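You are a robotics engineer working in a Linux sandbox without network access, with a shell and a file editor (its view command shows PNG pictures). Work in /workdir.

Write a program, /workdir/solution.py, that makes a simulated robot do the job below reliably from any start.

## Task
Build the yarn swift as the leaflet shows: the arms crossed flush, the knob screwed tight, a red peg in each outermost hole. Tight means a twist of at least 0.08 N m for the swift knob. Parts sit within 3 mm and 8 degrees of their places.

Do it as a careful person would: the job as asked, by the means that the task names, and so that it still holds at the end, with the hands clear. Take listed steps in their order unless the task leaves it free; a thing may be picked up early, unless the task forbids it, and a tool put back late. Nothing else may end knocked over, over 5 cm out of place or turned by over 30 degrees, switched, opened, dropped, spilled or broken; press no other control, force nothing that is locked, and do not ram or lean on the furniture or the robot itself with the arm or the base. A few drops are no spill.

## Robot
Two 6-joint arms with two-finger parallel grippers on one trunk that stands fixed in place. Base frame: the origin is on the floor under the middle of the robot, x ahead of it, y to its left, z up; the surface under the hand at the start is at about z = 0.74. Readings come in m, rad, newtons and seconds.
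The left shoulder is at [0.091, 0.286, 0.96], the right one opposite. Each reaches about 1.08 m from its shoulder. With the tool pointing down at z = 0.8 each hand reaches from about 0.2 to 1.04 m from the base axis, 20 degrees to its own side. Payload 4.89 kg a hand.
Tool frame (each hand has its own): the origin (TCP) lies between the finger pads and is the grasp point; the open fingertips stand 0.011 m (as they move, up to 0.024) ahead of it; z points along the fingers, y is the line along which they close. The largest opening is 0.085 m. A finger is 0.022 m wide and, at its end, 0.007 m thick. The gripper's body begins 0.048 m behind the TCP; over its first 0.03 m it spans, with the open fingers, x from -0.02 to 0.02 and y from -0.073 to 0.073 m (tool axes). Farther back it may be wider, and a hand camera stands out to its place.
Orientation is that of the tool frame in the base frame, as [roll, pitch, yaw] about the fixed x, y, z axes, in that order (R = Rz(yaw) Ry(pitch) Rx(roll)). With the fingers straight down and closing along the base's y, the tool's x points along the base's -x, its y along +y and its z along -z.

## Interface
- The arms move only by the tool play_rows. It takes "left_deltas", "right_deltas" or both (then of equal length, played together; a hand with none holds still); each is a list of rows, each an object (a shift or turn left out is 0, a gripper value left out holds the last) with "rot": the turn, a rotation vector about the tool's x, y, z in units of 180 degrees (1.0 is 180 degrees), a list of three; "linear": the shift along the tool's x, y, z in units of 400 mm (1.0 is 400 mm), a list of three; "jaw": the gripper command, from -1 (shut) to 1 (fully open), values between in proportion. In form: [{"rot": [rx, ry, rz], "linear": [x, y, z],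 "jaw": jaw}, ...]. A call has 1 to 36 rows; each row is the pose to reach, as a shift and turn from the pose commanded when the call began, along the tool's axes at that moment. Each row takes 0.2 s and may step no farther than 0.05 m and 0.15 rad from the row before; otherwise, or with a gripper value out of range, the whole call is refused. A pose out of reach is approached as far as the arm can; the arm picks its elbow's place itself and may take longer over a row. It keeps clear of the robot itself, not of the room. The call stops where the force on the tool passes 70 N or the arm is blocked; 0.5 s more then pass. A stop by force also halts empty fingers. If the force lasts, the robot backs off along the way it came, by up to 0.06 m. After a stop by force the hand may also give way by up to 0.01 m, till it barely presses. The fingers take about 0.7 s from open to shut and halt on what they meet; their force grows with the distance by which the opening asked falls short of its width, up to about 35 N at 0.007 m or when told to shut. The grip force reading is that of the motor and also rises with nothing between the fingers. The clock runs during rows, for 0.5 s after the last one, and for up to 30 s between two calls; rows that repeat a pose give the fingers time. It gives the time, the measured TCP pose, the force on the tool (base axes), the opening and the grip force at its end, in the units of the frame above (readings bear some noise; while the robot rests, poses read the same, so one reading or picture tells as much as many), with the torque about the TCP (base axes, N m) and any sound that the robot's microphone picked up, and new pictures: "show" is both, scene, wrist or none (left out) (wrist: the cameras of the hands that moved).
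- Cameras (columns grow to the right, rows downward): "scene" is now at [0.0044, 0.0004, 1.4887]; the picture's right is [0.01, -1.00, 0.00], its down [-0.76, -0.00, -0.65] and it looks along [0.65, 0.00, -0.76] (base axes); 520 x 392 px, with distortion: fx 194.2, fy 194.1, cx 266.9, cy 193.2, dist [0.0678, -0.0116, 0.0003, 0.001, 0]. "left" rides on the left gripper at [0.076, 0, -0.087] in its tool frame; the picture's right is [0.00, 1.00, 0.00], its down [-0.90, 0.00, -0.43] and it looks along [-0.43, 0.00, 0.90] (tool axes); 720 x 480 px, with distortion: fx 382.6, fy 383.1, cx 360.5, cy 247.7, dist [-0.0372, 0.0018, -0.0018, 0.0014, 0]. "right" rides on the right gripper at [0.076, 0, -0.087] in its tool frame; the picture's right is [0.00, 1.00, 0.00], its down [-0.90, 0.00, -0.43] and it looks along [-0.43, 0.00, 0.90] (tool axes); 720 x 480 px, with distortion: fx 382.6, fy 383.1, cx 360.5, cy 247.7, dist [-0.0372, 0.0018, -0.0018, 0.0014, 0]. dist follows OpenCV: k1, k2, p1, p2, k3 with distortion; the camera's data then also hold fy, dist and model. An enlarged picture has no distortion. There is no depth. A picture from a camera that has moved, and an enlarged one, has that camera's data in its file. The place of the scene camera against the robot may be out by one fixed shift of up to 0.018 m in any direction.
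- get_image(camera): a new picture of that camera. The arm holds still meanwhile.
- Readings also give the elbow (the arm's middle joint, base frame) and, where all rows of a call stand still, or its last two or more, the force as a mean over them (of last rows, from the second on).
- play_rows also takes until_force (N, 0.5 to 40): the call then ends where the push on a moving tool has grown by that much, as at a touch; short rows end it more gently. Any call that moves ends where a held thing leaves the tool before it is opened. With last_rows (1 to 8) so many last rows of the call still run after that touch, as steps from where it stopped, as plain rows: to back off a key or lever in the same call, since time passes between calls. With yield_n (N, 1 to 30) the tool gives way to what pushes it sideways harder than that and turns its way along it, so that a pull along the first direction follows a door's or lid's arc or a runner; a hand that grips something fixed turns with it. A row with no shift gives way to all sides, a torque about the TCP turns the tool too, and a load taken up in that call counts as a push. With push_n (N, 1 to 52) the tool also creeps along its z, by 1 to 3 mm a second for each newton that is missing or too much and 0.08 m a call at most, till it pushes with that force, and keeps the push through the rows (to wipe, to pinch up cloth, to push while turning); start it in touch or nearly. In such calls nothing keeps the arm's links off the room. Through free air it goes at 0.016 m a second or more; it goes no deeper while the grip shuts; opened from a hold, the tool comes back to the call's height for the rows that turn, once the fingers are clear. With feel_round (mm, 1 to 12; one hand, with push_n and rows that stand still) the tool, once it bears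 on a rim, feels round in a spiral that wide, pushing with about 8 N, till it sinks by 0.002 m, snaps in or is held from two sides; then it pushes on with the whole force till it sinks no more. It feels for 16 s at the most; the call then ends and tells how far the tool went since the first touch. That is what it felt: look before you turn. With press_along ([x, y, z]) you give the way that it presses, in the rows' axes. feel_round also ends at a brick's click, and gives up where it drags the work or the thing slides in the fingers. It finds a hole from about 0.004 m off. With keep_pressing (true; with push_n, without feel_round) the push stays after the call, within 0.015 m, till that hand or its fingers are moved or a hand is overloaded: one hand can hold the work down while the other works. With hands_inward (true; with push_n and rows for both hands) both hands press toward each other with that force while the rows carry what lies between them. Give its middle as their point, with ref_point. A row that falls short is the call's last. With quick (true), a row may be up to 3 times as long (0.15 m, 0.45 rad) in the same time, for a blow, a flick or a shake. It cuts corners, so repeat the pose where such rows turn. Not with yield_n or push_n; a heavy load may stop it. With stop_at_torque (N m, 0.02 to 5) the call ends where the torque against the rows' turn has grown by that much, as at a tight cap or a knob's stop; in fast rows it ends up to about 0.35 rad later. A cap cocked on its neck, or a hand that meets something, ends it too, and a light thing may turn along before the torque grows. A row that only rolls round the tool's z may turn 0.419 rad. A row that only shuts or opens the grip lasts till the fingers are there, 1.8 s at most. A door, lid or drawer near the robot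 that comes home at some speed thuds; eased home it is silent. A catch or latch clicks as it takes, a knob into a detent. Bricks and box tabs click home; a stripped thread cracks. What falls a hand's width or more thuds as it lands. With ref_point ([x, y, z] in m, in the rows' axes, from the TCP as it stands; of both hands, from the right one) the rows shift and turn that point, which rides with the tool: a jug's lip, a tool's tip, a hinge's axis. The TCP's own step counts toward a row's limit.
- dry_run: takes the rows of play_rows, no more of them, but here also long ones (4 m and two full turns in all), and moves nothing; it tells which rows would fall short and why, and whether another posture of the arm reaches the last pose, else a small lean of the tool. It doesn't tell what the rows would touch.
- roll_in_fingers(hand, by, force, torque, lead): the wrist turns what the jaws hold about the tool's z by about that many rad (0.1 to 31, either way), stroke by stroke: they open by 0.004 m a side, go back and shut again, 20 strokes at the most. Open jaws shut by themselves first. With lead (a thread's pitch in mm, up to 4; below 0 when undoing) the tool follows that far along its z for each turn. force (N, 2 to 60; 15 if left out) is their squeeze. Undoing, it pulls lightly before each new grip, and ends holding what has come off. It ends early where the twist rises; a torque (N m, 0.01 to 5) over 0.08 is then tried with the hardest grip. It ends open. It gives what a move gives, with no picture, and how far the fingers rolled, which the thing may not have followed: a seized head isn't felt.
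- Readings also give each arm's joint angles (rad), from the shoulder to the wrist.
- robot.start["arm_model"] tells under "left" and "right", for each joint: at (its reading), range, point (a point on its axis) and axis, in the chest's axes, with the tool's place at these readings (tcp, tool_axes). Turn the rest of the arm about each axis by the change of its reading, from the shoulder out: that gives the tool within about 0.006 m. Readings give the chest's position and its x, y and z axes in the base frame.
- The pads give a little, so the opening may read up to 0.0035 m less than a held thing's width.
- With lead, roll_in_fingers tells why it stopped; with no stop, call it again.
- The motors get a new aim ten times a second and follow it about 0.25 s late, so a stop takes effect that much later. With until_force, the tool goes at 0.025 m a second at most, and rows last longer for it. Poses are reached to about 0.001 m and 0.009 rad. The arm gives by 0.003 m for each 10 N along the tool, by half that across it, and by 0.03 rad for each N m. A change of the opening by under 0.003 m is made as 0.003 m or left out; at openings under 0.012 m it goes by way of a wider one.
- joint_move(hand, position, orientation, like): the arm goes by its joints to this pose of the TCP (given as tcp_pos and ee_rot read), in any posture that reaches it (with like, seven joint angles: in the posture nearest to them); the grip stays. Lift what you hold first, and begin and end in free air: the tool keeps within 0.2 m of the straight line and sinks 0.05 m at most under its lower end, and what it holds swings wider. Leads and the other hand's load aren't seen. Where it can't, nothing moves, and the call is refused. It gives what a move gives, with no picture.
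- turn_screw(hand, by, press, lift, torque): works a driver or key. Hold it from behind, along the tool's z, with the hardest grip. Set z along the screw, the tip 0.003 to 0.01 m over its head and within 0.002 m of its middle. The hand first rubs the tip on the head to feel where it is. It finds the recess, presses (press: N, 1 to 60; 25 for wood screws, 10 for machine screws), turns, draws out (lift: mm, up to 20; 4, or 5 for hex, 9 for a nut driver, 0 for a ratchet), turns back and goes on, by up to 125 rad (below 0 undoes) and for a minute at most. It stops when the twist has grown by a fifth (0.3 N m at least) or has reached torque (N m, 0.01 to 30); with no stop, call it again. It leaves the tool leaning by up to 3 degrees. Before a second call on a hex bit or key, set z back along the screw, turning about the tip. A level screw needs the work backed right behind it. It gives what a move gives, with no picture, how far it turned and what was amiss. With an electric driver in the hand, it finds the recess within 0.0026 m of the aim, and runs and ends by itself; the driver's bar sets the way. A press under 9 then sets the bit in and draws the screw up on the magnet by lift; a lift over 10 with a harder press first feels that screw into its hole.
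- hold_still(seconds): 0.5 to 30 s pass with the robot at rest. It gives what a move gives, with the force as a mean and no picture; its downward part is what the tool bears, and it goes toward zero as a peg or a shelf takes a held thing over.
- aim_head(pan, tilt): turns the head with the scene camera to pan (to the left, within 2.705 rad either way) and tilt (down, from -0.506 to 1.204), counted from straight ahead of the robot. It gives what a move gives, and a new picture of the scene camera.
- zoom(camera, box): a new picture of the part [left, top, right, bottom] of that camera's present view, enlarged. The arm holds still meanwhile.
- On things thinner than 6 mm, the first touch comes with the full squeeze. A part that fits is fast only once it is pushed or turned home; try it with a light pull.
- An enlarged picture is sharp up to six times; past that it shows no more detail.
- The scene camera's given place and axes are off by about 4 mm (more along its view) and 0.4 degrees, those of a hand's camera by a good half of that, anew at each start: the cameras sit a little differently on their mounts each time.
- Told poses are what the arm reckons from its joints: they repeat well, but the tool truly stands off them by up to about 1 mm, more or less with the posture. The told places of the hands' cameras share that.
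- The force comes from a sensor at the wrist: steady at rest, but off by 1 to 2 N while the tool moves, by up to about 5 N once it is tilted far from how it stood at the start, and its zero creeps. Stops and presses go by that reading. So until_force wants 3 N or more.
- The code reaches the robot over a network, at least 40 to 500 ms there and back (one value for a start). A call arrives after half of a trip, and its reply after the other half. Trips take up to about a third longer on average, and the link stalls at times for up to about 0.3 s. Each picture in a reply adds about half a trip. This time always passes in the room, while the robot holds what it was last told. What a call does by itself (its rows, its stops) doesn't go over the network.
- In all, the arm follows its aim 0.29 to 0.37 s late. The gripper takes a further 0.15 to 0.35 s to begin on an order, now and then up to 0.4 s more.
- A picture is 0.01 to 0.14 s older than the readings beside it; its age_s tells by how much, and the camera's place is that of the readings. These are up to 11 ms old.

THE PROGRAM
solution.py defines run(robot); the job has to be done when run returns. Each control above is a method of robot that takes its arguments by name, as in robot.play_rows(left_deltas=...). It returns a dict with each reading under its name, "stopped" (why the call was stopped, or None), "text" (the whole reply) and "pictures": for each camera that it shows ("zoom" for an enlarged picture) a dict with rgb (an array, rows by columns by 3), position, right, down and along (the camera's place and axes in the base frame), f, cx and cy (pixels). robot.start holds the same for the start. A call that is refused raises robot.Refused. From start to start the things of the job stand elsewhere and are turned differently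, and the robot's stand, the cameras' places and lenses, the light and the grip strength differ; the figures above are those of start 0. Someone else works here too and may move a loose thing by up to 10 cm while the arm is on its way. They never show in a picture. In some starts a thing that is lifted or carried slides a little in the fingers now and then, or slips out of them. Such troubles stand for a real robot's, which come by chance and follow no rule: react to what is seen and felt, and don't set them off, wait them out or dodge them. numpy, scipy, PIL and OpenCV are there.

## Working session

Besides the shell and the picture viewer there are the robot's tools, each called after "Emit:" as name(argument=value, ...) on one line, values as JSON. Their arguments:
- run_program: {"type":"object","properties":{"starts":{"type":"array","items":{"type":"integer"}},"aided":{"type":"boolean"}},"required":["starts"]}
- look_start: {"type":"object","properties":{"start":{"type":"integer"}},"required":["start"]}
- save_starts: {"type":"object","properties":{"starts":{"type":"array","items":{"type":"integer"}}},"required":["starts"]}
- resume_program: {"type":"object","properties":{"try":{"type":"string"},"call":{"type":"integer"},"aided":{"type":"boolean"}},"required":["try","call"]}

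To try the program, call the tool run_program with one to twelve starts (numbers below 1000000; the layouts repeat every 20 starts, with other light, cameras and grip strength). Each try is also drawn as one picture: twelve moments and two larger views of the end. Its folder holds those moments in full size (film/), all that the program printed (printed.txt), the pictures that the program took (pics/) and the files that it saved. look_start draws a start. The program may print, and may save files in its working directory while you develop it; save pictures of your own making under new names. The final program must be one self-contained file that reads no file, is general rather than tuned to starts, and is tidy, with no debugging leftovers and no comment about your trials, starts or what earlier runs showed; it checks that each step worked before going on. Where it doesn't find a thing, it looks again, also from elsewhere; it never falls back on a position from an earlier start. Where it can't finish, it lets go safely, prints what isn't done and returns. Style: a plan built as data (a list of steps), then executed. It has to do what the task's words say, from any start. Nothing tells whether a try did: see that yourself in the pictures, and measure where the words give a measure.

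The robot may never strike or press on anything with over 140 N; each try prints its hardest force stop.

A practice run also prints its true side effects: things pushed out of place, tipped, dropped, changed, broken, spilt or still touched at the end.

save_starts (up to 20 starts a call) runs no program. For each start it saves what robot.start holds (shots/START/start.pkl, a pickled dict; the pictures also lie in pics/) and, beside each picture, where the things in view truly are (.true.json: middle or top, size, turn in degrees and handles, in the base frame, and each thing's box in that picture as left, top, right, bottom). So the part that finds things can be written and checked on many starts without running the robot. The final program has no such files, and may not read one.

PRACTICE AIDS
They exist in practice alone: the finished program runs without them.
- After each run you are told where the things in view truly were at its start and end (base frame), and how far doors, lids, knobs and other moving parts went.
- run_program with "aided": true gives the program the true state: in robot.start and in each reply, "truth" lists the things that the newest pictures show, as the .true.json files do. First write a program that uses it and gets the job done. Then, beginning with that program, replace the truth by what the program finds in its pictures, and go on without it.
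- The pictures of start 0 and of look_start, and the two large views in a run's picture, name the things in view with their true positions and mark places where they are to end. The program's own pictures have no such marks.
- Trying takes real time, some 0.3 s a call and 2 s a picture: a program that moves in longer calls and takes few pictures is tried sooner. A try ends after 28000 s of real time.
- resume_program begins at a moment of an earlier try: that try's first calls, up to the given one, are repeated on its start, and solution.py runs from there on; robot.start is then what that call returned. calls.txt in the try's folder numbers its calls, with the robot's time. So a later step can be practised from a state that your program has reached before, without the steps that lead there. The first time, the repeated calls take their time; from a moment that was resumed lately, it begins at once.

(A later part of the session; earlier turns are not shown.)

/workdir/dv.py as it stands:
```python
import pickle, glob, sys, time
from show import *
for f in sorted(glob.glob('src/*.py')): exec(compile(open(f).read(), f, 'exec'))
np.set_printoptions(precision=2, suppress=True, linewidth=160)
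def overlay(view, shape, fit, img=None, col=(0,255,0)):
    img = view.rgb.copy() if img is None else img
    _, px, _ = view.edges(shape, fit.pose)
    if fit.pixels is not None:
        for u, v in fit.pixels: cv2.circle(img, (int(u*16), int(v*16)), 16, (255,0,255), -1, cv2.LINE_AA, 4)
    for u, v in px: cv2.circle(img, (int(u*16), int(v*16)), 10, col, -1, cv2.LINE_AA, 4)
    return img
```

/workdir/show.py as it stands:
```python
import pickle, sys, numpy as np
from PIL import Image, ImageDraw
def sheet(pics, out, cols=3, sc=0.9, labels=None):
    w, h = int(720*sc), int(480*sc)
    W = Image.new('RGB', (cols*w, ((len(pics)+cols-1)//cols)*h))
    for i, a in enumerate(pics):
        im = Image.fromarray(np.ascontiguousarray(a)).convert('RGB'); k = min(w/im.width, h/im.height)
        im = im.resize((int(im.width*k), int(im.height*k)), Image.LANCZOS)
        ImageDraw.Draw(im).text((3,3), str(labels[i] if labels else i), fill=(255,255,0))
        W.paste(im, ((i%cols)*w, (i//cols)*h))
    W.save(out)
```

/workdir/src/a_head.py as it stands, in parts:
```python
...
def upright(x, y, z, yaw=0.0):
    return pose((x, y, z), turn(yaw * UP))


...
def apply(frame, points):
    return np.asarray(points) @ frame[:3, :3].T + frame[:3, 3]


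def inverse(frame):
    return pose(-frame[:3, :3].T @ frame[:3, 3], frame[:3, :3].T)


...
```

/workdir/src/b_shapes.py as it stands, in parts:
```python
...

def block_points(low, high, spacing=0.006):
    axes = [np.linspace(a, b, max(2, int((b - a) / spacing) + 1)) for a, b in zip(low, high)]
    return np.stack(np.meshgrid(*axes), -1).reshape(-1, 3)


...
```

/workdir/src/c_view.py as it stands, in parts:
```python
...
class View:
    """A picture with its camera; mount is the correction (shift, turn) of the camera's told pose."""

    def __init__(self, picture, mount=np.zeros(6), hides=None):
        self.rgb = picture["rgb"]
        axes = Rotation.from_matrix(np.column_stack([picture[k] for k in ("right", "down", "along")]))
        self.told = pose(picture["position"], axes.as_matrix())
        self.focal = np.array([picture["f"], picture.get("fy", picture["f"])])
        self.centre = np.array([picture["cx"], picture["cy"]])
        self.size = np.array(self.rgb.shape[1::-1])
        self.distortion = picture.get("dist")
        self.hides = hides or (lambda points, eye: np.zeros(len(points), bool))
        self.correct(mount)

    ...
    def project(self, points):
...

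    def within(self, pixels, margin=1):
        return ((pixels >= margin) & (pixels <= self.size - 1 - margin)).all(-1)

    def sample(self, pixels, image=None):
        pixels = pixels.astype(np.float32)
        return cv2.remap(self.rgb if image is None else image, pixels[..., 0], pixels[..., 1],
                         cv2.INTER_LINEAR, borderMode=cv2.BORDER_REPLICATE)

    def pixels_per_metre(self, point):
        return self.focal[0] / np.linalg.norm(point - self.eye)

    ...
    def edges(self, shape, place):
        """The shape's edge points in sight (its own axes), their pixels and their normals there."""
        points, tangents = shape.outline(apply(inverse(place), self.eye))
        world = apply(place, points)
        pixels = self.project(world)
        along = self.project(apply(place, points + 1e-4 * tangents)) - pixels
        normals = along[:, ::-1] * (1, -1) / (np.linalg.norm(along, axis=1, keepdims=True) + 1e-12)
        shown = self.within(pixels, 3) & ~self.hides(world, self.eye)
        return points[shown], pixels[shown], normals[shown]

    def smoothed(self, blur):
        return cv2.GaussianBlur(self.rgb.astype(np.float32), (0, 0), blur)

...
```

```bash
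cd /workdir && cat solution.py | tail -30; cut -c1-260 runs/012_start1/printed.txt; cat t3.py t4.py
```

```text
        return s.move(h, s.cmd[h][0] * [1, 1, 0] + [0, 0, z], **kw)
    def shot(s, h, tag, pt=None, half=0.03):
        if pt is None:
            r = s.r.get_image(camera=h); pic = r['pictures'][h]
        else:
            p, R = s.pose(h)
            c = p + R @ [0.076, 0, -0.087]
            A = R @ np.array([[0, 1, 0], [-0.9027, 0, -0.4304], [-0.4304, 0, 0.9027]]).T
            q = A.T @ (pt - c); u = 360.5 + 382.6 * q[0] / q[2]; v = 247.7 + 382.6 * q[1] / q[2]
            hv = min(240, max(40, 382.6 * half / q[2])); hu = 1.5 * hv
            u = np.clip(u, hu, 720 - hu); v = np.clip(v, hv, 480 - hv)
            r = s.r.zoom(camera=h, box=[int(u - hu), int(v - hv), int(u + hu), int(v + hv)]); pic = r['pictures']['zoom']
        s.log.append((tag, h, pic, s.pose(h))); pickle.dump(s.log, open('log.pkl', 'wb'))
        return pic
def run(robot):
    b = Bot(robot)
    h = 'right'
    def tr():
        r = robot.get_image(camera='scene'); T = {t['name']: t for t in r['truth']}
        print('   ', [(n, T[n]['yaw'], T[n]['centre']) for n in ('swift foot', 'swift knob') if n in T])
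    tr()
    b.last = robot.roll_in_fingers(hand=h, by=14, force=15, torque=0.05, lead=1.25); b.cmd[h] = b.pose(h); b.rep(h, 'roll'); tr()
    b.move(h, [0.646, 0.0485, 0.881], down(1.5)); b.move(h, w=0); b.last = robot.hold_still(seconds=1); b.rep(h, 'shut')
    for tq in (0.16, 0.16, 0.3, 0.5):
        rows = [dict(rot=[0, 0, 0])] * 4 + [dict(rot=[0, 0, 0.03 * k / np.pi]) for k in range(1, 30)]
        b.last = robot.play_rows(right_deltas=rows, push_n=20, stop_at_torque=tq); b.rep(h, f'twist {tq}'); print(b.last['stopped'])
        b.last = robot.hold_still(seconds=1); b.rep(h, 'rest'); tr()
    b.cmd[h] = b.pose(h)
    b.move(h, w=0.06); b.z(h, 0.95); tr()
    b.z(h, 0.881); b.move(h, w=0); b.z(h, 0.9); b.rep(h, 'lifted'); b.move(h, [0.5, 0.0, 0.9], step=0.02); b.z(h, 0.87, until_force=4); b.move(h, w=0.06); b.z(h, 0.97)
    [('swift foot', -121.0, [0.646, 0.049, 0.797]), ('swift knob', 169.0, [0.646, 0.049, 0.861])]
roll 295.0 [0.6452, 0.0481, 0.8812] [3.131, 0.017, -2.913] F [-0.3, 0.2, -0.1] T [-0.03, -0.02, -0.01] w 0.0501 0.0 the twist at the wrist rose to the torque asked for ['fingers rolled: 1.065', 'strokes: 3']
    [('swift foot', -124.0, [0.646, 0.049, 0.797]), ('swift knob', 85.0, [0.646, 0.049, 0.86])]
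shut 301.0 [0.6458, 0.0483, 0.8813] [-3.138, 0.0, -1.644] F [-0.3, 0.2, 0.7] T [0.0, 0.01, -0.01] w 0.0339 40.6  []
twist 0.16 308.0 [0.6467, 0.049, 0.8763] [-3.138, 0.007, -2.115] F [0.7, 0.7, 1.2] T [-0.04, 0.05, -0.15] w 0.0333 39.7 stopped in row 21 (right hand): the torque grew by the amount asked; the commanded pose is []
stopped in row 21 (right hand): the torque grew by the amount asked; the commanded pose is now the measured one
rest 309.6 [0.6467, 0.049, 0.8763] [-3.138, 0.007, -2.114] F [0.0, 0.4, 0.2] T [-0.05, 0.04, -0.15] w 0.0333 40.1  []
    [('swift foot', -124.0, [0.646, 0.049, 0.797]), ('swift knob', 69.0, [0.646, 0.049, 0.86])]
twist 0.16 311.8 [0.6467, 0.0493, 0.8753] [-3.137, 0.014, -2.147] F [-0.6, 0.3, 0.8] T [-0.04, 0.02, -0.14] w 0.0333 40.0 stopped in row 7 (right hand): the torque grew by the amount asked; the commanded pose is  []
stopped in row 7 (right hand): the torque grew by the amount asked; the commanded pose is now the measured one
rest 313.3 [0.6467, 0.0493, 0.8753] [-3.136, 0.014, -2.143] F [-0.3, 0.6, -0.1] T [-0.04, 0.01, -0.12] w 0.0333 40.2  []
    [('swift foot', -124.0, [0.646, 0.049, 0.797]), ('swift knob', 69.0, [0.646, 0.049, 0.86])]
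twist 0.3 315.6 [0.6469, 0.0495, 0.8745] [-3.134, 0.023, -2.18] F [-0.6, 0.4, 0.7] T [-0.02, 0.03, -0.14] w 0.0333 40.0 stopped in row 7 (right hand): the torque grew by the amount asked; the commanded pose is  []
stopped in row 7 (right hand): the torque grew by the amount asked; the commanded pose is now the measured one
rest 317.1 [0.647, 0.0495, 0.8745] [-3.134, 0.023, -2.178] F [-0.4, 0.4, 0.5] T [-0.04, -0.03, 0.0] w 0.0333 39.4  []
    [('swift foot', -124.0, [0.646, 0.049, 0.797]), ('swift knob', 69.0, [0.646, 0.049, 0.86])]
twist 0.5 327.4 [0.6491, 0.0494, 0.8588] [3.133, 0.026, -3.038] F [1.4, -4.3, 18.5] T [-0.04, 0.03, 0.37] w 0.0333 39.9  []
None
rest 329.0 [0.6491, 0.0495, 0.8588] [3.133, 0.026, -3.042] F [1.3, -3.9, 18.6] T [-0.04, 0.02, 0.3] w 0.0333 39.4  []
    [('swift foot', -124.0, [0.646, 0.049, 0.797]), ('swift knob', 68.0, [0.646, 0.049, 0.86])]
resync 332.5 [0.6485, 0.0497, 0.9396] [3.131, 0.021, -3.049] F [-0.6, 0.3, -0.4] T [-0.05, -0.07, -0.02] w 0.0605 0.1  []
    [('swift foot', -124.0, [0.646, 0.049, 0.797]), ('swift knob', 68.0, [0.646, 0.049, 0.86])]
lifted 336.5 [0.6482, 0.05, 0.9004] [3.133, 0.021, -3.051] F [-0.2, -0.1, -6.6] T [0.04, 0.0, 0.0] w 0.0336 39.5  []
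resync 340.6 [0.5006, -0.0003, 0.8817] [3.131, 0.021, -3.051] F [0.2, 0.4, -5.5] T [-0.02, -0.01, -0.01] w 0.0336 39.5 stopped in row 1 (right hand): the force on the tool changed by as much as was asked; the  []
from dv import *
from scipy.spatial import cKDTree
def dist(v, shape, place, px):
    _, m, n = v.edges(shape, place)
    i = cKDTree(m).query(px)[1]
    return ((px - m[i]) * n[i]).sum(1)
X=pickle.load(open('mounts.pkl','rb'))/1000
L=pickle.load(open('runs/005_start1/log.pkl','rb'))
# start 1, right hand mount
vs=[View(L[i][2]) for i in range(6)]; x=np.r_[np.zeros(6),.645,.051]
for it in range(3):
    obs=[]
    for i,v in enumerate(vs):
        v.correct(x[:6]); sh=THREAD if i%2 else FOOT
        p=v.search(sh,nearby(upright(*x[6:],TABLE),np.eye(3),(0.004,0.004,0),0.0005),0.0005); obs.append((v,v.fit(sh,p,(.003,.003,.003*(1-i%2),0,0,0),reach=0.002)))
    def res(x):
        r=[]
        for v,f in obs:
            v.correct(x[:6]); r.append(softened(v.misfit(f,upright(x[6],x[7],TABLE)),1)*6/np.sqrt(len(f.points)))
        return np.r_[np.concatenate(r),x[:3]/0.004,x[3:6]/0.005]
    x=least_squares(res,x,x_scale=0.001).x
print('start1',x*1000,[round(f.support,2) for v,f in obs]); m1=x[:6]
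DD={s:pickle.load(open(f'runs/011_start{s}/data.pkl','rb')) for s in (20,23,27)}
def shapefit(mk,q,groups,z,name,reach=0.0015):
    # groups: list of (views, xy guess)
    q=np.array(q,float); P=[np.array(g[1],float) for g in groups]
    for it in range(3):
        sh=mk(q); obs=[]
        for k,(vs,_) in enumerate(groups):
            for v in vs:
                p=v.search(sh,nearby(upright(*P[k],z),np.eye(3),(0.003,0.003,0),0.0005),0.0005)
                f=v.fit(sh,p,(.003,.003,0.001,0,0,0),reach=reach)
                if f.support>0.3: obs.append((k,v,f.pixels))
        q0=q.copy()
        def res(y):
            sh=mk(y[:len(q)]); xy=y[len(q):].reshape(-1,2)/1000
            return np.r_[np.concatenate([softened(dist(v,sh,upright(*(P[k]+xy[k]),z),px),1.5)*6/np.sqrt(len(px)) for k,v,px in obs]),(y[:len(q)]-q0)/2]
        y=np.r_[q,np.zeros(2*len(P))]
        for gn in range(5):
            r=res(y); J=np.column_stack([(res(y+0.02*e)-r)/0.02 for e in np.eye(len(y))]); y=y-np.linalg.solve(J.T@J+0.3*np.eye(len(y)),J.T@r)
        q=y[:len(q)]; P=[p+d/1000 for p,d in zip(P,y[len(q):].reshape(-1,2))]
    print(name,q,len(obs),np.sqrt(np.sum(r**2)/36/len(obs)))
    return [overlay(v,mk(q),Fit(upright(*P[k],z),0,None,px)) for k,v,px in obs]
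def grp(name,hand=0,tags=('_hover','_zoom')):
    out=[]
    for k,s in enumerate((20,23,27)):
        ds=[d for d in DD[s] if d['tag'] in [name+t for t in tags]]
        out.append(([View(d['pic'],X[2*k+hand,:6]) for d in ds],ds[-1]['truth'][name][0]['centre'][:2]))
    return out
ims=[]
ims+=shapefit(lambda q:Turned([(q[0],0),(q[0],q[1]),(q[2],q[3]),(q[2],q[4]),(q[5],q[6]),(q[7],34)]),[10,14,17,19,28,15,31.5,10],grp('swift knob')+[([View(L[i][2],m1) for i in (14,15,16)],(.596,-.323))],.74,'knob')[-2:]
ims+=shapefit(lambda q:Turned([(q[0]-q[1],0),(q[0],q[1]),(q[0],12-q[1]),(q[0]-q[1],12)]),[13,1],grp('brass collar')+[([View(L[i][2],m1) for i in (11,12,13)],(.328,-.138))],.74,'collar')[-1:]
ims+=shapefit(lambda q:Turned([(q[0]-q[1],0),(q[0],q[1]),(q[0],4-q[1]),(q[0]-q[1],4)],rims=[(q[2],q[3])]),[19,.5,4.4,3],grp('white glide washer')+[([View(L[i][2],m1) for i in (8,9,10)],(.608,-.11))],.753,'washer')[-2:-1]
g=[]
for k,s in enumerate((20,23,27)):
    d=[d for d in DD[s] if d['tag']=='peg block_hover'][0]
    for t in d['truth']['red swift peg']: g.append(([View(d['pic'],X[2*k+1,:6])],t['centre'][:2]))
ims+=shapefit(lambda q:Turned([(q[0],15),(q[1],q[2]),(q[3],101)]),[8,7.5,95,4],g,.749,'peg',0.002)[-1:]
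sheet(ims,'pics/a.png',cols=3,sc=0.9)
from dv import *
import json, collections
S=collections.defaultdict(list)
def add(pic,things,cam):
    v=View(pic); 
    X,Y=np.meshgrid(np.arange(.3,.75,.01),np.arange(-.55,.55,.01)); P=np.dstack([X,Y,0*X+.74]); px=v.project(P); ok=v.within(px)
    if ok.sum()<200: return
    c=np.log(v.sample(px).astype(float)+4)[ok]; f=lambda c:np.stack([c[...,1],c[...,0]-c[...,1],c[...,1]-c[...,2]],-1)
    ref=np.median(f(c),0); S[cam+' table'].append(f(c)[::20]-ref); S[cam+' ref'].append(ref[None])
    for t in things:
        n=t['name'].split()[-1]; c=np.array(t['centre']); a=np.radians(t['yaw'])
        pts={'foot':lambda:c*[1,1,0]+ring(.06,.761)[0],'arm':lambda:c+[0,0,.008]+np.outer([-.15,-.11,-.06,-.04,.04,.06,.11,.15],heading(a)),'peg':lambda:c+np.outer(np.linspace(-.02,.04,8),UP),
             'collar':lambda:c+ring(.0085,.006)[0],'knob':lambda:c+ring(.008,.012)[0],'washer':lambda:c+ring(.012,.002)[0],'block':lambda:c+[-.018,0,.012]+np.outer(np.linspace(-.04,.04,8),heading(a)),
             'leaflet':lambda:c*[1,1,0]+[0,0,.76]+heading(a+np.pi/2)*-.085+np.outer(np.linspace(-.2,.2,20),heading(a))}.get(n)
        if not pts: continue
        px=v.project(pts()); 
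        if v.within(px,5).all() and (cam=='scene' or px[:,1].max()<290 or abs(px[:,0]-360).max()<100): S[cam+' '+n].append(f(np.log(v.sample(px[None])[0].astype(float)+4))-ref)
for i in range(20):
    s=pickle.load(open(f'shots/{i}/start.pkl','rb'))
    for cam in ('left','right'):
        try: add(s['pictures'][cam],json.load(open(f'shots/{i}/pics/000_{cam}.true.json'))['things'],'hand')
        except FileNotFoundError: add(s['pictures'][cam],[],'hand')
    add(s['pictures']['scene'],[],'scene')
for s in (20,23,27):
    for d in pickle.load(open(f'runs/011_start{s}/data.pkl','rb')):
        if 'hover' in d['tag']: add(d['pic'],sum(d['truth'].values(),[]),'hand')
for k in sorted(S):
    a=np.vstack(S[k]); m=np.array([np.median(x,0) for x in S[k]])
    print(k.ljust(14),len(S[k]),*[f'{n} {np.percentile(a[:,j],[5,50,95])}' for j,n in enumerate('Lab')])
```

View /workdir/start0/pics/000_scene.png

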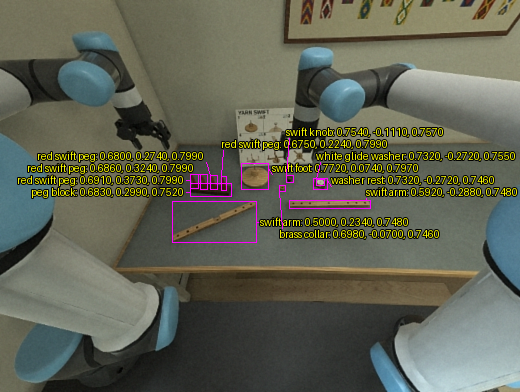

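```bash
cd /workdir && cat > v0.py <<'E'
from dv import *
D=pickle.load(open('runs/011_start23/data.pkl','rb'))
print([(d['tag'],d['hand'],d['pic']['rgb'].shape) for d in D])
sheet([d['pic']['rgb'] for d in D if d['tag']=='tile'],'pics/a.png',cols=2,sc=1.0)
sel=[d for d in D if 'hover' in d['tag'] or 'zoom' in d['tag']]
sheet([d['pic']['rgb'] for d in sel],'pics/b.png',cols=4,sc=0.6,labels=[d['tag'] for d in sel])
E
python v0.py; cat shots/0/pics/000_scene.true.json | head -c 1500; cat o0.py; ls shots/5/pics
```

```text
[('tile', 'scene', (392, 520, 3)), ('tile', 'scene', (392, 520, 3)), ('tile', 'scene', (392, 520, 3)), ('tile', 'scene', (392, 520, 3)), ('foot_hover', 'right', (480, 720, 3)), ('foot_cal', 'right', (482, 720, 3)), ('foot_cal', 'right', (482, 720, 3)), ('foot_cal', 'right', (482, 720, 3)), ('foot_cal', 'right', (482, 720, 3)), ('foot_cal', 'right', (482, 720, 3)), ('foot_cal', 'right', (482, 720, 3)), ('tip', 'right', (482, 720, 3)), ('white glide washer_hover', 'right', (480, 720, 3)), ('white glide washer_full', 'right', (480, 720, 3)), ('white glide washer_zoom', 'right', (482, 720, 3)), ('brass collar_hover', 'right', (480, 720, 3)), ('brass collar_full', 'right', (480, 720, 3)), ('brass collar_zoom', 'right', (482, 720, 3)), ('swift knob_hover', 'right', (480, 720, 3)), ('swift knob_full', 'right', (480, 720, 3)), ('swift knob_zoom', 'right', (482, 720, 3)), ('swift arm1_hover', 'right', (480, 720, 3)), ('swift arm1_full', 'right', (480, 720, 3)), ('swift arm1_zoom', 'right', (482, 720, 3)), ('foot_hover', 'left', (480, 720, 3)), ('foot_cal', 'left', (482, 720, 3)), ('foot_cal', 'left', (482, 720, 3)), ('foot_cal', 'left', (482, 720, 3)), ('foot_cal', 'left', (482, 720, 3)), ('foot_cal', 'left', (482, 720, 3)), ('foot_cal', 'left', (482, 720, 3)), ('tip',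 'left', (482, 720, 3)), ('swift arm0_hover', 'left', (480, 720, 3)), ('swift arm0_full', 'left', (480, 720, 3)), ('swift arm0_zoom', 'left', (482, 720, 3)), ('peg block_hover', 'left', (480, 720, 3))]
{"time_s": 0.0, "things": [{"name": "swift foot", "centre": [0.772, 0.074, 0.797], "size": [0.15, 0.15, 0.114], "yaw": 93.0, "tilt": 0, "foot_top_z": [0.74, 0.854], "box": [241, 163, 268, 189]}, {"name": "white glide washer", "centre": [0.732, -0.272, 0.755], "size": [0.038, 0.038, 0.004], "yaw": -114.0, "tilt": 0, "foot_top_z": [0.753, 0.757], "box": [316, 179, 324, 185]}, {"name": "swift arm", "centre": [0.5, 0.234, 0.748], "size": [0.38, 0.028, 0.016], "yaw": 119.0, "tilt": 0, "foot_top_z": [0.74, 0.756], "box": [172, 201, 256, 242]}, {"name": "swift arm", "centre": [0.592, -0.288, 0.748], "size": [0.38, 0.028, 0.016], "yaw": -89.0, "tilt": 180, "foot_top_z": [0.74, 0.756], "box": [289, 200, 370, 208]}, {"name": "red swift peg", "centre": [0.691, 0.373, 0.799], "size": [0.016, 0.016, 0.101], "yaw": -96.0, "tilt": 0, "foot_top_z": [0.749, 0.85], "box": [190, 174, 198, 188]}, {"name": "red swift peg", "centre": [0.686, 0.324, 0.799], "size": [0.016, 0.016, 0.101], "yaw": -96.0, "tilt": 0, "foot_top_z": [0.749, 0.85], "box": [200, 174, 207, 189]}, {"name": "red swift peg", "centre": [0.68, 0.274, 0.799], "size": [0.016, 0.016, 0.101], "yaw": -96.0, "tilt": 0, "foot_top_z": [0.749, 0.85], "box": [210, 175, 217, 189]}, {"name": "red swift peg", "centre": [0.675, 0.224, 0.799], "size": [0.016, 0.016, 0.101], "yaw": -96.0, "tilt": 0, "foot_top_z": [0.749, 0.85], "box": [221, 176, 226, 190]}, {"name": "brass collar", "centre": [0.698, -0.07, 0.746], "size": [0.026, 0.026, 0.012], import pickle, numpy as np, cv2
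from show import *
def project(pic,P):
    A=np.array([pic['right'],pic['down'],pic['along']]); q=(P-pic['position'])@A.T
    x=q[...,0]/q[...,2]; y=q[...,1]/q[...,2]
    if 'dist' in pic:
        k1,k2,p1,p2,k3=pic['dist']; r2=x*x+y*y; k=1+k1*r2+k2*r2**2
        x,y=x*k+2*p1*x*y+p2*(r2+2*x*x), y*k+p1*(r2+2*y*y)+2*p2*x*y
    return (pic['f']*x+pic['cx']).astype('f4'),(pic.get('fy',pic['f'])*y+pic['cy']).astype('f4')
W=np.zeros((5*280,4*450,3),'u1')
for i in range(20):
    s=pickle.load(open(f'shots/{i}/start.pkl','rb')); pic=s['pictures']['scene']
    X,Y=np.meshgrid(1.25-np.arange(280)*0.004,0.9-np.arange(450)*0.004,indexing='ij')
    o=cv2.remap(pic['rgb'],*project(pic,np.dstack([X,Y,0*X+0.74])),cv2.INTER_LINEAR)
    for y in (-0.6,0,0.6): o[::4,int((0.9-y)/0.004)]=(255,255,0)
    for x in (0.3,0.6,0.9): o[int((1.25-x)/0.004),::4]=(255,255,0)
    cv2.putText(o,str(i),(5,20),0,0.7,(255,255,0),2)
    W[i//4*280:i//4*280+280,i%4*450:i%4*450+450]=o
Image.fromarray(W).save('pics/a.png')
000_left.json
000_left.png
000_right.json
000_right.png
000_scene.json
000_scene.png
```

View /workdir/pics/a.png

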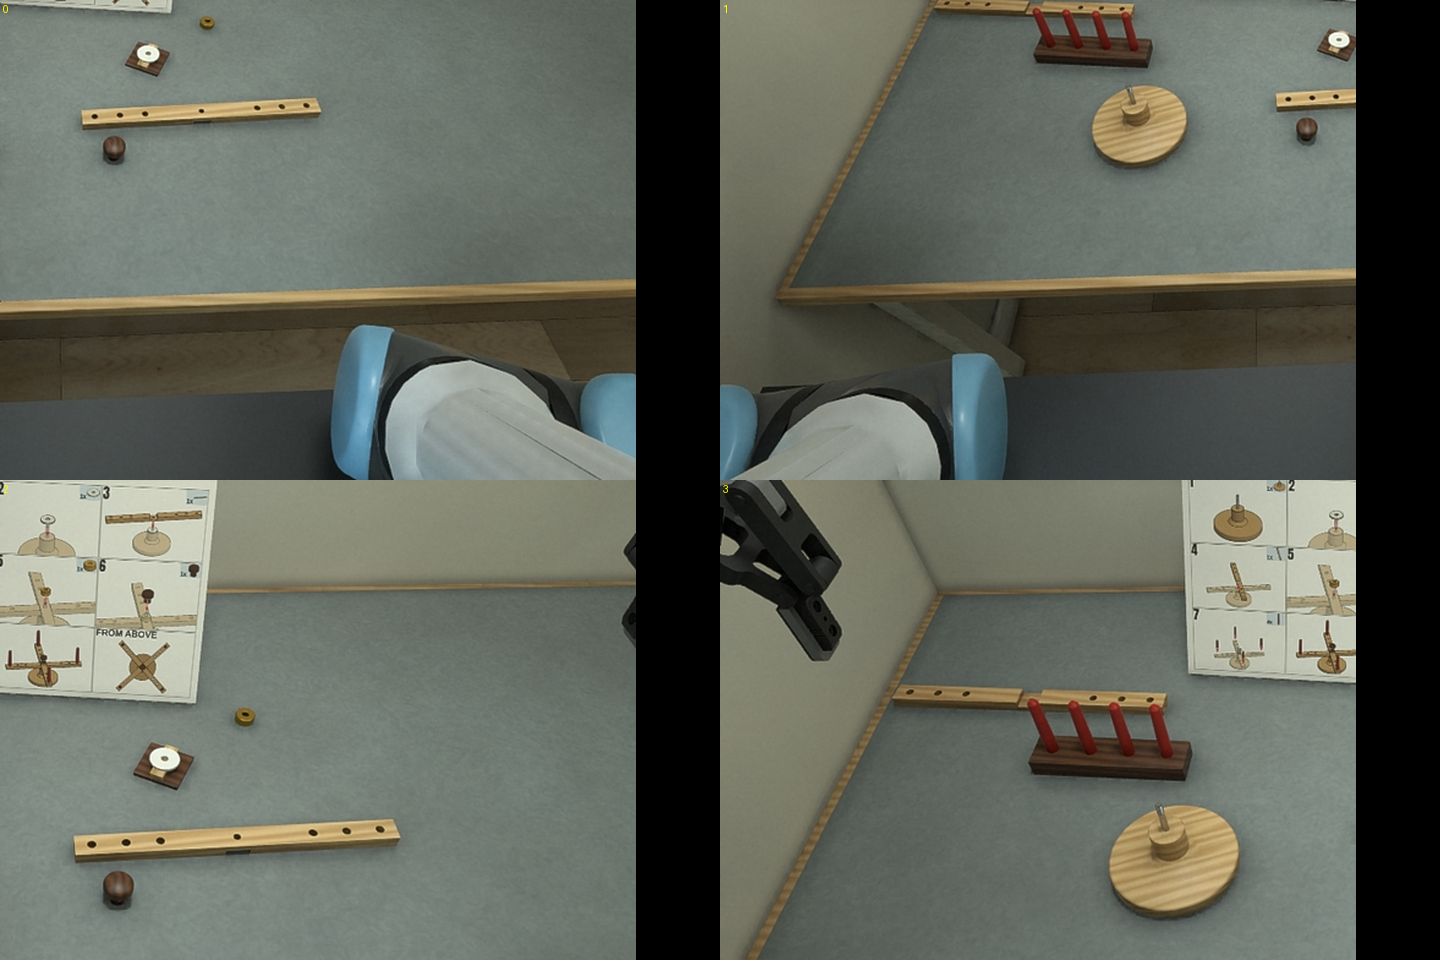

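View /workdir/pics/b.png

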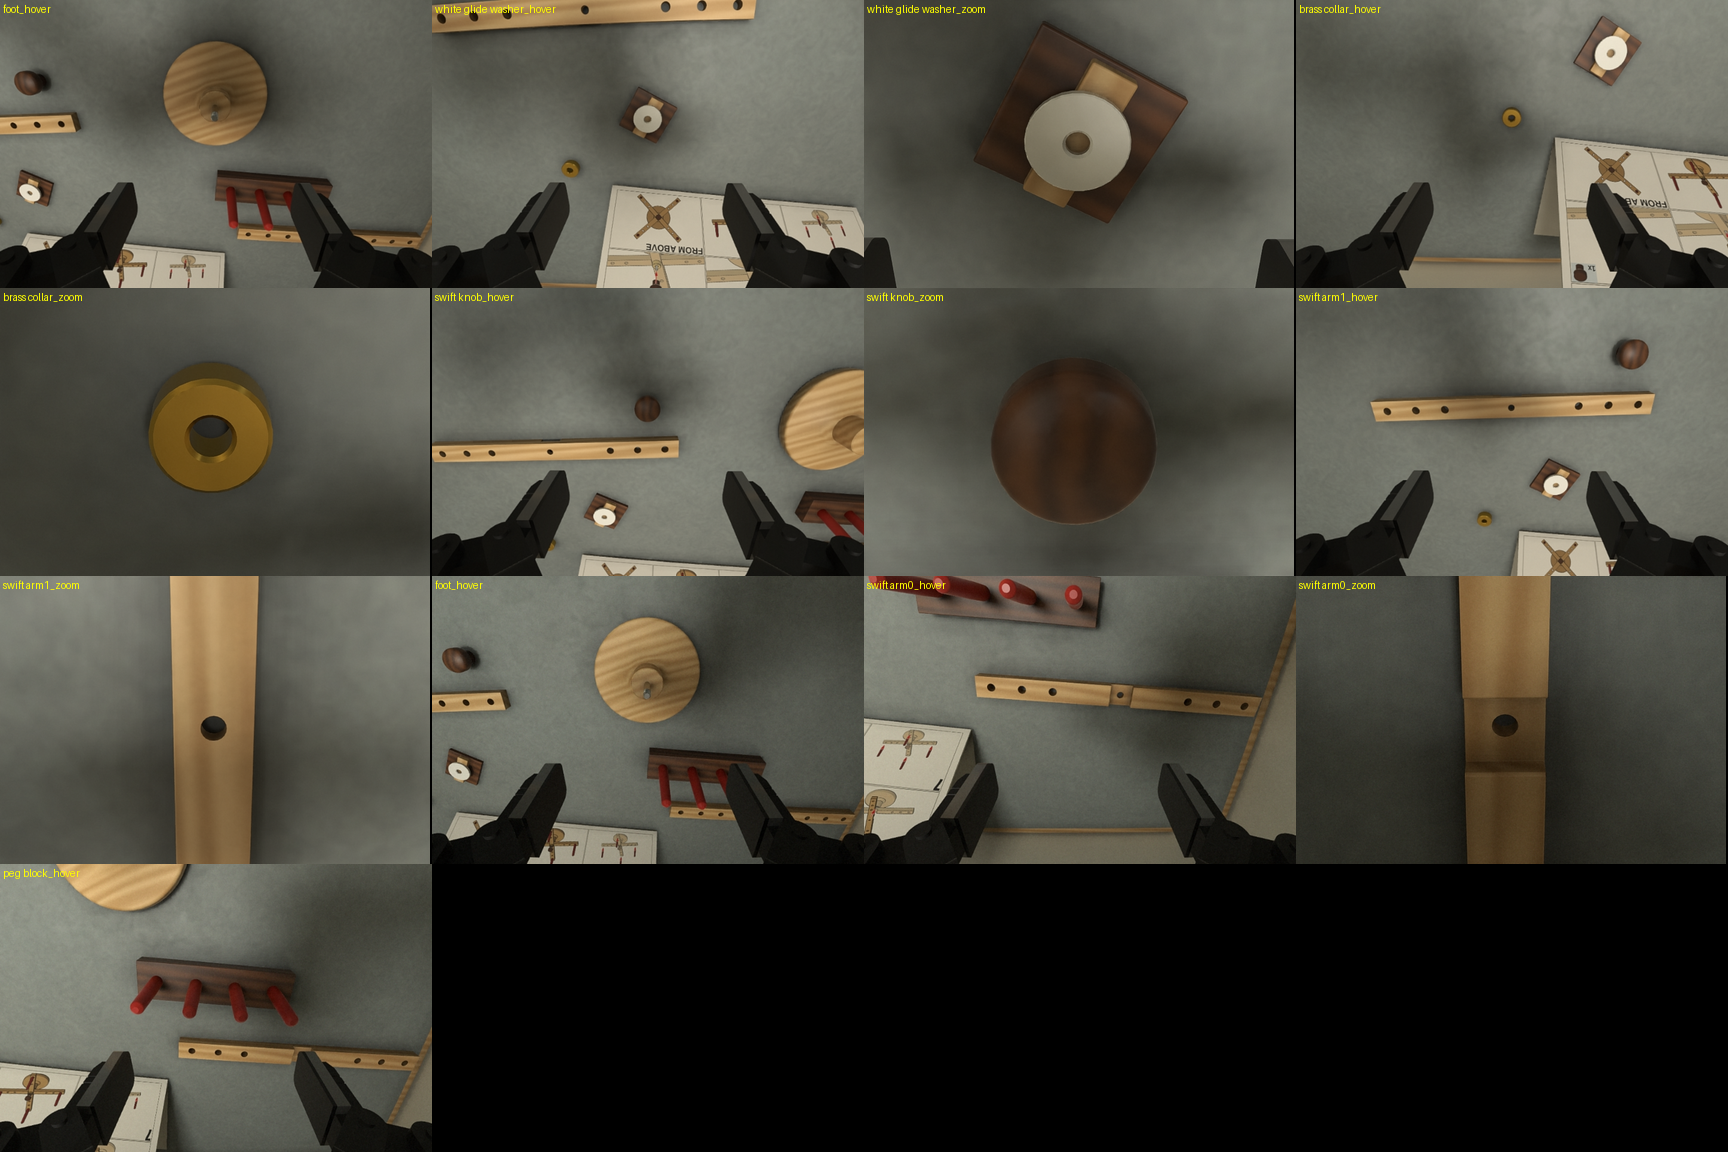

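```bash
cd /workdir && python o0.py; python - <<'E'
import json,numpy as np
for i in range(20):
    try: T=json.load(open(f'/workdir/shots/{i}/pics/000_scene.true.json'))['things']
    except FileNotFoundError: continue
    s=f'{i}: '
    for t in T:
        n=t['name'].split()[-1]
        if n in('peg','rest'): continue
        s+=f"{n}({t['centre'][0]:.2f},{t['centre'][1]:.2f}"+(f",{t['yaw']:.0f}" if n in('arm','block','leaflet') else '')+') '
    print(s)
print([t for t in T if 'leaf' in t['name']])
E
```

```text
0: foot(0.77,0.07) washer(0.73,-0.27) arm(0.50,0.23,119) arm(0.59,-0.29,-89) collar(0.70,-0.07) knob(0.75,-0.11) block(0.68,0.30,-96) 
1: foot(0.65,0.05) washer(0.61,-0.11) arm(0.46,0.33,-98) arm(0.47,-0.26,-97) collar(0.33,-0.14) knob(0.60,-0.32) block(0.62,0.31,-80) leaflet(0.86,0.01,-90) 
2: foot(0.71,0.04) washer(0.69,-0.17) arm(0.42,0.18,97) arm(0.59,-0.32,-99) collar(0.80,-0.17) knob(0.80,-0.41) block(0.65,0.28,-76) 
3: foot(0.54,0.19) washer(0.71,-0.15) arm(0.82,0.42,-95) arm(0.58,-0.22,-88) collar(0.79,-0.27) knob(0.51,-0.08) leaflet(0.94,-0.01,-97) 
4: foot(0.68,0.07) washer(0.69,-0.10) arm(0.47,0.35,-97) arm(0.52,-0.25,-89) collar(0.74,-0.19) knob(0.42,-0.09) block(0.60,0.34,-83) leaflet(0.89,0.07,-90) 
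7: foot(0.71,0.06) washer(0.72,-0.10) arm(0.47,0.17,-75) arm(0.59,-0.31,-83) collar(0.55,-0.06) knob(0.69,-0.31) block(0.76,0.26,-87) leaflet(0.95,-0.09,-78) 
8: foot(0.59,0.05) washer(0.48,-0.18) arm(0.36,0.20,85) arm(0.35,-0.21,-103) collar(0.63,-0.34) knob(0.65,-0.12) block(0.61,0.30,-73) leaflet(0.84,-0.13,-89) 
10: foot(0.68,0.00) washer(0.78,-0.19) arm(0.49,0.34,69) arm(0.61,-0.33,-95) collar(0.69,-0.14) knob(0.38,-0.23) block(0.72,0.27,-88) 
11: foot(0.64,0.06) washer(0.65,-0.13) arm(0.40,0.19,-98) arm(0.49,-0.28,-88) collar(0.38,-0.07) knob(0.62,-0.31) leaflet(0.89,-0.03,-88) block(0.62,0.35,-125) 
15: foot(0.58,0.00) washer(0.62,-0.19) arm(0.79,0.34,-67) arm(0.44,-0.20,-89) collar(0.71,-0.28) knob(0.66,-0.34) block(0.54,0.25,-117) leaflet(0.88,-0.12,-92) 
16: foot(0.63,0.00) washer(0.62,-0.18) arm(0.41,0.33,101) arm(0.51,-0.36,-94) collar(0.75,-0.34) knob(0.43,-0.21) block(0.70,0.23,-82) leaflet(0.88,-0.04,-92) 
19: foot(0.67,-0.00) washer(0.60,-0.15) arm(0.38,0.07,88) arm(0.49,-0.31,-100) collar(0.59,-0.30) knob(0.71,-0.17) block(0.57,0.34,-95) leaflet(0.88,0.00,-92) 
[{'name': 'swift leaflet', 'centre': [0.881, 0.004, 0.873], 'size': [0.42, 0.193, 0.265], 'yaw': -92.0, 'tilt': 0, 'foot_top_z': [0.74, 1.005], 'box': [224, 100, 306, 163]}]
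```

View /workdir/pics/a.png

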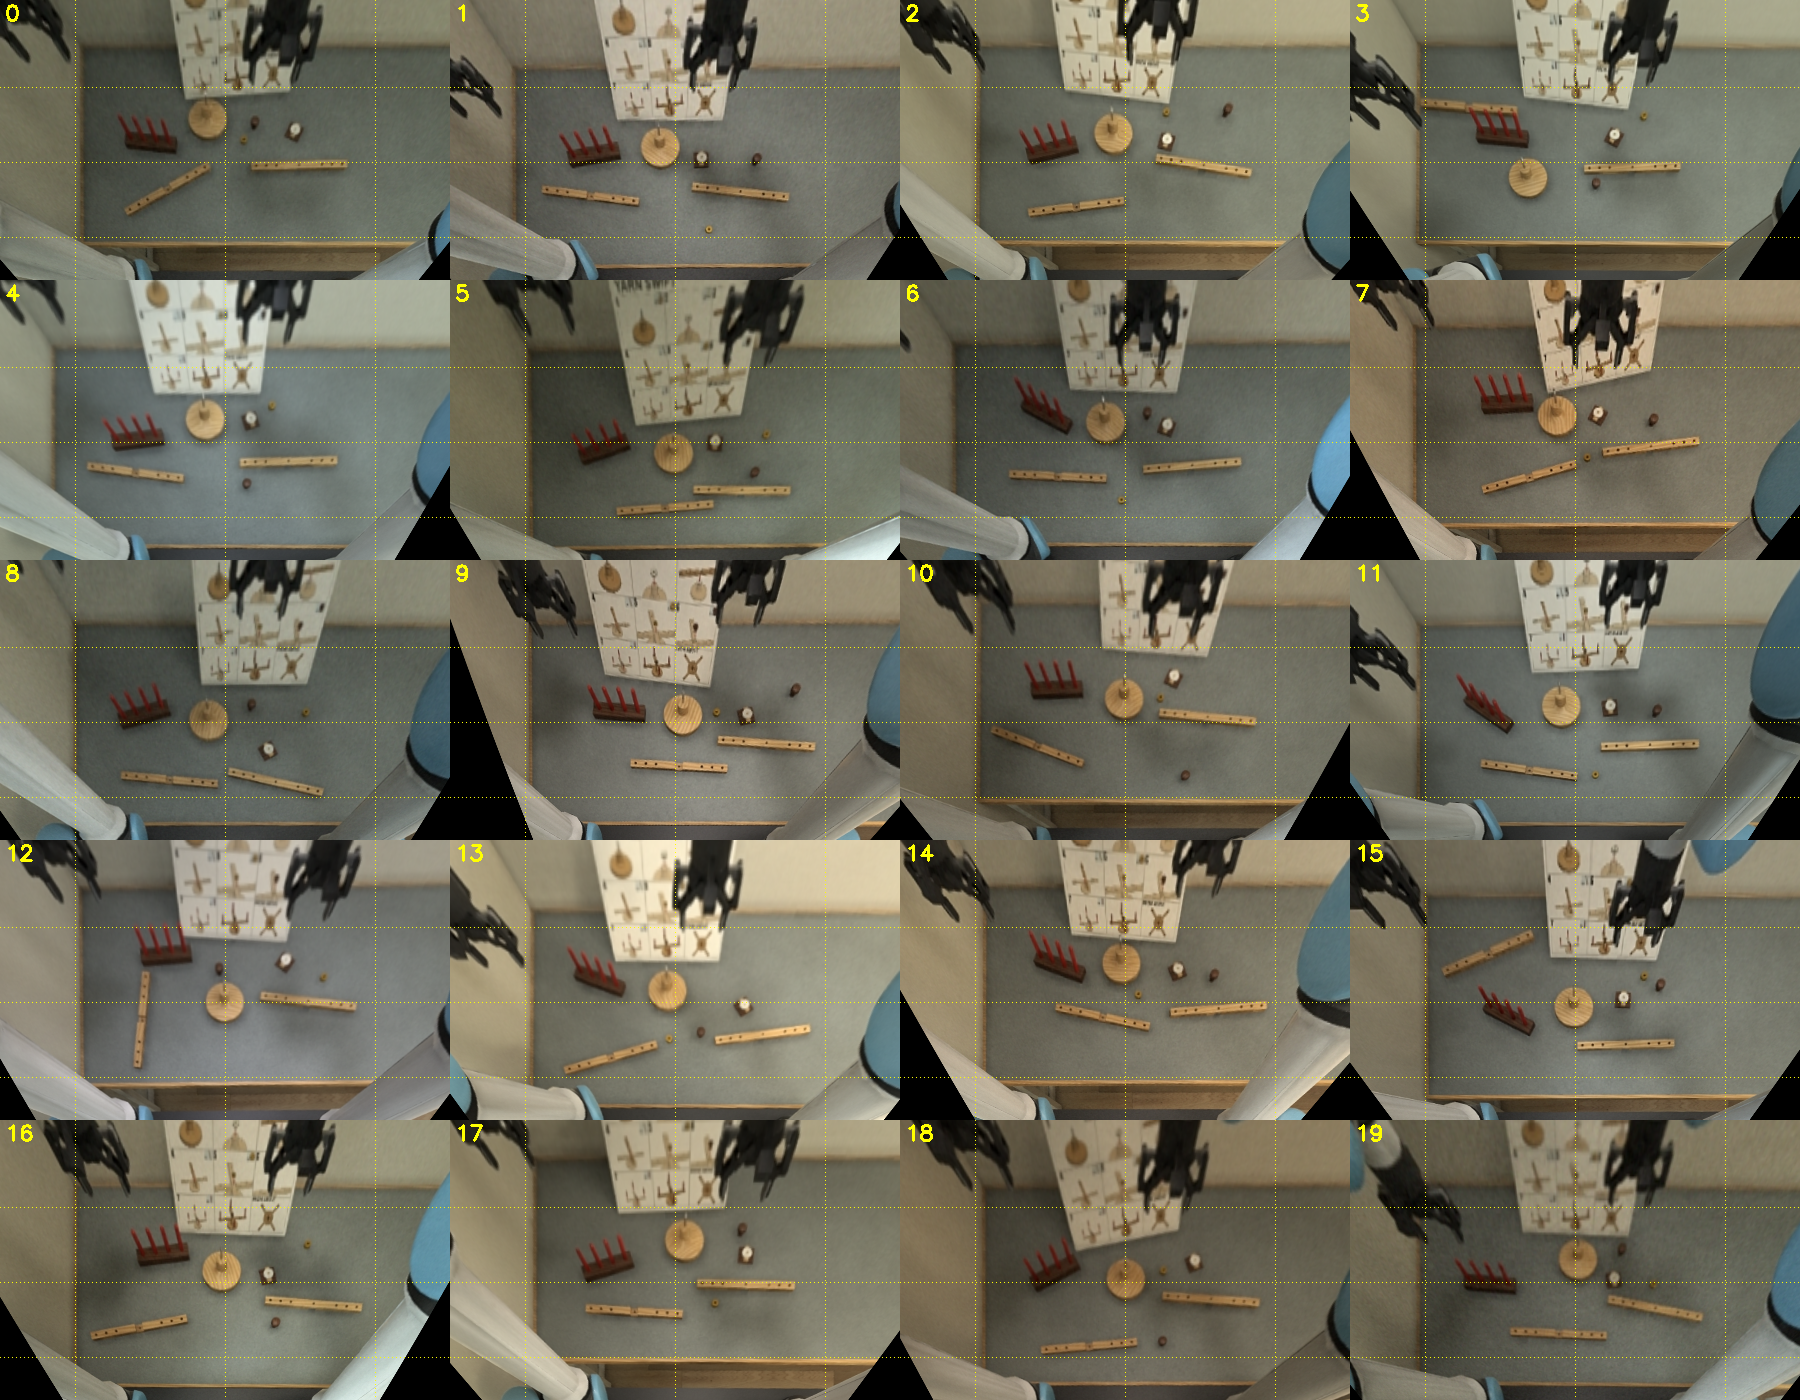

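```bash
cd /workdir
python - <<'E'
import re
p='/workdir/src/b_shapes.py'
s=open(p).read()
s=s.replace('''def block_points(low, high, spacing=0.006):
    axes = [np.linspace(a, b, max(2, int((b - a) / spacing) + 1)) for a, b in zip(low, high)]
    return np.stack(np.meshgrid(*axes), -1).reshape(-1, 3)
''','''class Box:
    """A box between two corners, in the axes of frame."""

    def __init__(self, low, high, frame=np.eye(4)):
        self.low, self.high = np.minimum(low, high), np.maximum(low, high)
        self.frame = frame

    def at(self, frame):
        return Box(self.low, self.high, frame @ self.frame)

    def points(self, spacing=np.inf):
        """Points all through the box; its corners, if no spacing is given."""
        axes = [np.linspace(a, b, int((b - a) / spacing) + 2) for a, b in zip(self.low, self.high)]
        return apply(self.frame, np.stack(np.meshgrid(*axes), -1).reshape(-1, 3))

    def distance(self, points):
        """How near the points come; below zero if one is inside."""
        local = apply(inverse(self.frame), points)
        out = np.maximum(self.low - local, local - self.high)
        return (np.linalg.norm(np.maximum(out, 0), axis=1) + np.minimum(out.max(1), 0)).min(initial=1.0)

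    def hides(self, points, eye):
        back = inverse(self.frame)
        start = apply(back, eye)
        rays = apply(back, points) - start + 1e-12
        a, b = (self.low - start) / rays, (self.high - start) / rays
        return np.maximum(np.minimum(a, b).max(-1), 0) < np.minimum(np.maximum(a, b).min(-1), 1)


def slab(length, width, height):
    return Box((-length / 2, -width / 2, 0), (length / 2, width / 2, height))
''')
open(p,'w').write(s)
p='/workdir/src/c_view.py'
s=open(p).read()
s=s.replace('def __init__(self, picture, mount=np.zeros(6), hides=None):','def __init__(self, picture, mount=np.zeros(6), screens=()):')
s=s.replace('''        self.hides = hides or (lambda points, eye: np.zeros(len(points), bool))
''','''        self.screens = list(screens)
''')
s=s.replace('''    def within(self, pixels, margin=1):
        return ((pixels >= margin) & (pixels <= self.size - 1 - margin)).all(-1)
''','''    def within(self, pixels, margin=1):
        return ((pixels >= margin) & (pixels <= self.size - 1 - margin)).all(-1)

    def shows(self, points):
        """Which points are in the picture and behind none of the screens (boxes in the way)."""
        shown = self.within(self.project(points), 3)
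        for screen in self.screens:
            shown[shown] = ~screen.hides(points[shown], self.eye)
        return shown
''')
s=s.replace("shown = self.within(pixels, 3) & ~self.hides(world, self.eye)","shown = self.shows(world)")
open(p,'w').write(s)
E
cat > src/d_chart.py <<'E'
# ---------------------------------------------------------------- the table seen from above

@dataclass
class Stamp:
    """How a thing shows on the chart: a disc, or a bar if it has a length, of one colour."""
    colour: str
    height: float
    width: float
    length: float = 0.0

    def masks(self, angle, cell):
        """The cells that the thing covers, and a band round it where its colour should end."""
        count = int((max(self.length, self.width) / 2 + 0.035) / cell)
        x, y = np.mgrid[-count:count + 1, -count:count + 1] * cell
        along, across = x * np.cos(angle) + y * np.sin(angle), y * np.cos(angle) - x * np.sin(angle)
        if self.length:
            beyond = np.maximum(np.abs(along) - self.length / 2, np.abs(across) - self.width / 2)
        else:
            beyond = np.hypot(x, y) - self.width / 2
        masks = beyond < 0, (beyond > 0.006) & (beyond < 0.02)
        return [(mask / mask.sum()).astype(np.float32) for mask in masks]


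def rising(values, low, high):
    return np.clip((values - low) / (high - low), 0, 1)


class Chart:
    """Pictures laid onto level planes over the table, with colours told against the table's own."""
    cell = 0.003

    def __init__(self, views, low, high):
        self.views = views
        self.xs, self.ys = (np.arange(low[k], high[k], self.cell) for k in (0, 1))
        self.places = np.stack(np.meshgrid(self.xs, self.ys, indexing="ij"), -1)
        tones, known = self.tones(0.0)
        middle = known & (np.abs(self.places - (0.6, 0)) < (0.35, 0.55)).all(-1)
        self.table = self.table_tone(tones[middle if middle.any() else known])
        tones -= self.table
        bare = known & (np.abs(tones[..., 1:]) < 0.07).all(-1) & (tones[..., 0] < 0.35)
        light, share = (ndimage.gaussian_filter(a, 0.03 / self.cell) for a in (tones[..., 0] * bare, 1.0 * bare))
        self.light = light / (share + 0.01)

    @staticmethod
    def table_tone(tones):
        """The commonest colour."""
        tone = np.median(tones, axis=0)
        for _ in range(3):
            off = np.abs(tones[:, 1:] - tone[1:]).sum(1)
            tone = np.median(tones[off <= np.median(off)], axis=0)
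        return tone

    def tones(self, height):
        """Brightness, redness and yellowness (log scales) of the plane that high over the table."""
        points = np.dstack([self.places, np.full(self.places.shape[:2], TABLE + height)])
        total, count = np.zeros(points.shape), np.zeros(points.shape[:2])
        for view in self.views:
            shown = view.shows(points)
            total[shown] += view.sample(view.project(points), view.smoothed(0.8))[shown]
            count += shown
        red, green, blue = np.moveaxis(np.log(total / np.maximum(count, 1)[..., None] + 4), -1, 0)
        return np.dstack([green, red - green, green - blue]), count > 0

    def layer(self, colour, height):
        """How much each cell is of that colour, and which cells were seen at all."""
        tones, known = self.tones(height)
        bright, redness, yellowness = np.moveaxis(tones - self.table, -1, 0)
        bright = bright - self.light
        red, brass = rising(redness - yellowness, 0.35, 0.6), rising(yellowness, 0.45, 0.65)
        warm = rising(redness + yellowness, 0.15, 0.3)
        pale = rising(bright + 3 * (yellowness - redness), -0.35, -0.1)
        layers = {"red": red, "brass": brass * (1 - red), "warm": warm,
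                  "wood": warm * pale * (1 - brass), "dark": warm * (1 - pale) * (1 - brass),
                  "white": rising(bright, 0.2, 0.4) * (1 - rising(redness + yellowness, 0.25, 0.4))}
        return (layers[colour] * known).astype(np.float32), known.astype(np.float32)

    def find(self, stamp, near=None, within=np.inf, count=1):
        """The best places for a stamp, as (score, pose); a clean match scores about 1."""
        layer, known = self.layer(stamp.colour, stamp.height)
        angles = np.arange(0, np.pi, 0.012 / stamp.length) if stamp.length else [0.0]
        scores = []
        for angle in angles:
            inside, band = stamp.masks(angle, self.cell)
            match, seen = (cv2.filter2D(a, -1, mask, borderType=cv2.BORDER_CONSTANT)
                           for a, mask in ((layer, inside - band), (known, inside)))
            scores.append(match + 0.3 * (1 - seen))
        best, turned = np.max(scores, axis=0), np.argmax(scores, axis=0)
        if near is not None:
            best[np.linalg.norm(self.places - near[:2, 3], axis=-1) > within] = -1
        found = []
        for _ in range(count):
            cell = np.unravel_index(np.argmax(best), best.shape)
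            place = upright(*self.places[cell], TABLE, angles[turned[cell]])
            found.append((best[cell], place))
            local = np.abs((self.places - place[:2, 3]) @ place[:2, :2])
            best[(local < (max(stamp.length, stamp.width), stamp.width)).all(-1)] = -1
        return found
E
cat > t5.py <<'E'
from dv import *
def vis(ch,h=0.012):
    out=np.zeros(ch.places.shape[:2]+(3,))
    for c,col in (('wood',(230,180,110)),('dark',(60,60,255)),('brass',(0,255,0)),('white',(255,255,255)),('red',(255,0,0))):
        l,k=ch.layer(c,h); out=out*(1-l[...,None])+l[...,None]*col
    out[k==0]=40
    return out[::-1,::-1].astype('u1')
if __name__=='__main__':
    ims=[]
    for s in (20,23,27):
        D=pickle.load(open(f'runs/011_start{s}/data.pkl','rb'))
        ims.append(vis(Chart([View(d['pic']) for d in D if d['tag']=='tile'],(.15,-.7),(1.12,.75))))
    for s in (4,5,7,13,18):
        ims.append(vis(Chart([View(pickle.load(open(f'shots/{s}/start.pkl','rb'))['pictures']['scene'])],(.15,-.7),(1.12,.75))))
    for s in (20,23,27):
        D=pickle.load(open(f'runs/011_start{s}/data.pkl','rb'))
        for d in D:
            if d['tag'] in('swift arm0_hover','peg block_hover','swift knob_hover','white glide washer_hover'):
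                e=d['pic']['position']; ims.append(vis(Chart([View(d['pic'])],(e[0]-.1,e[1]-.3),(e[0]+.3,e[1]+.3))))
    sheet(ims,'pics/a.png',cols=4,sc=0.62)
E
python t5.py
```

```text
(no output)
```

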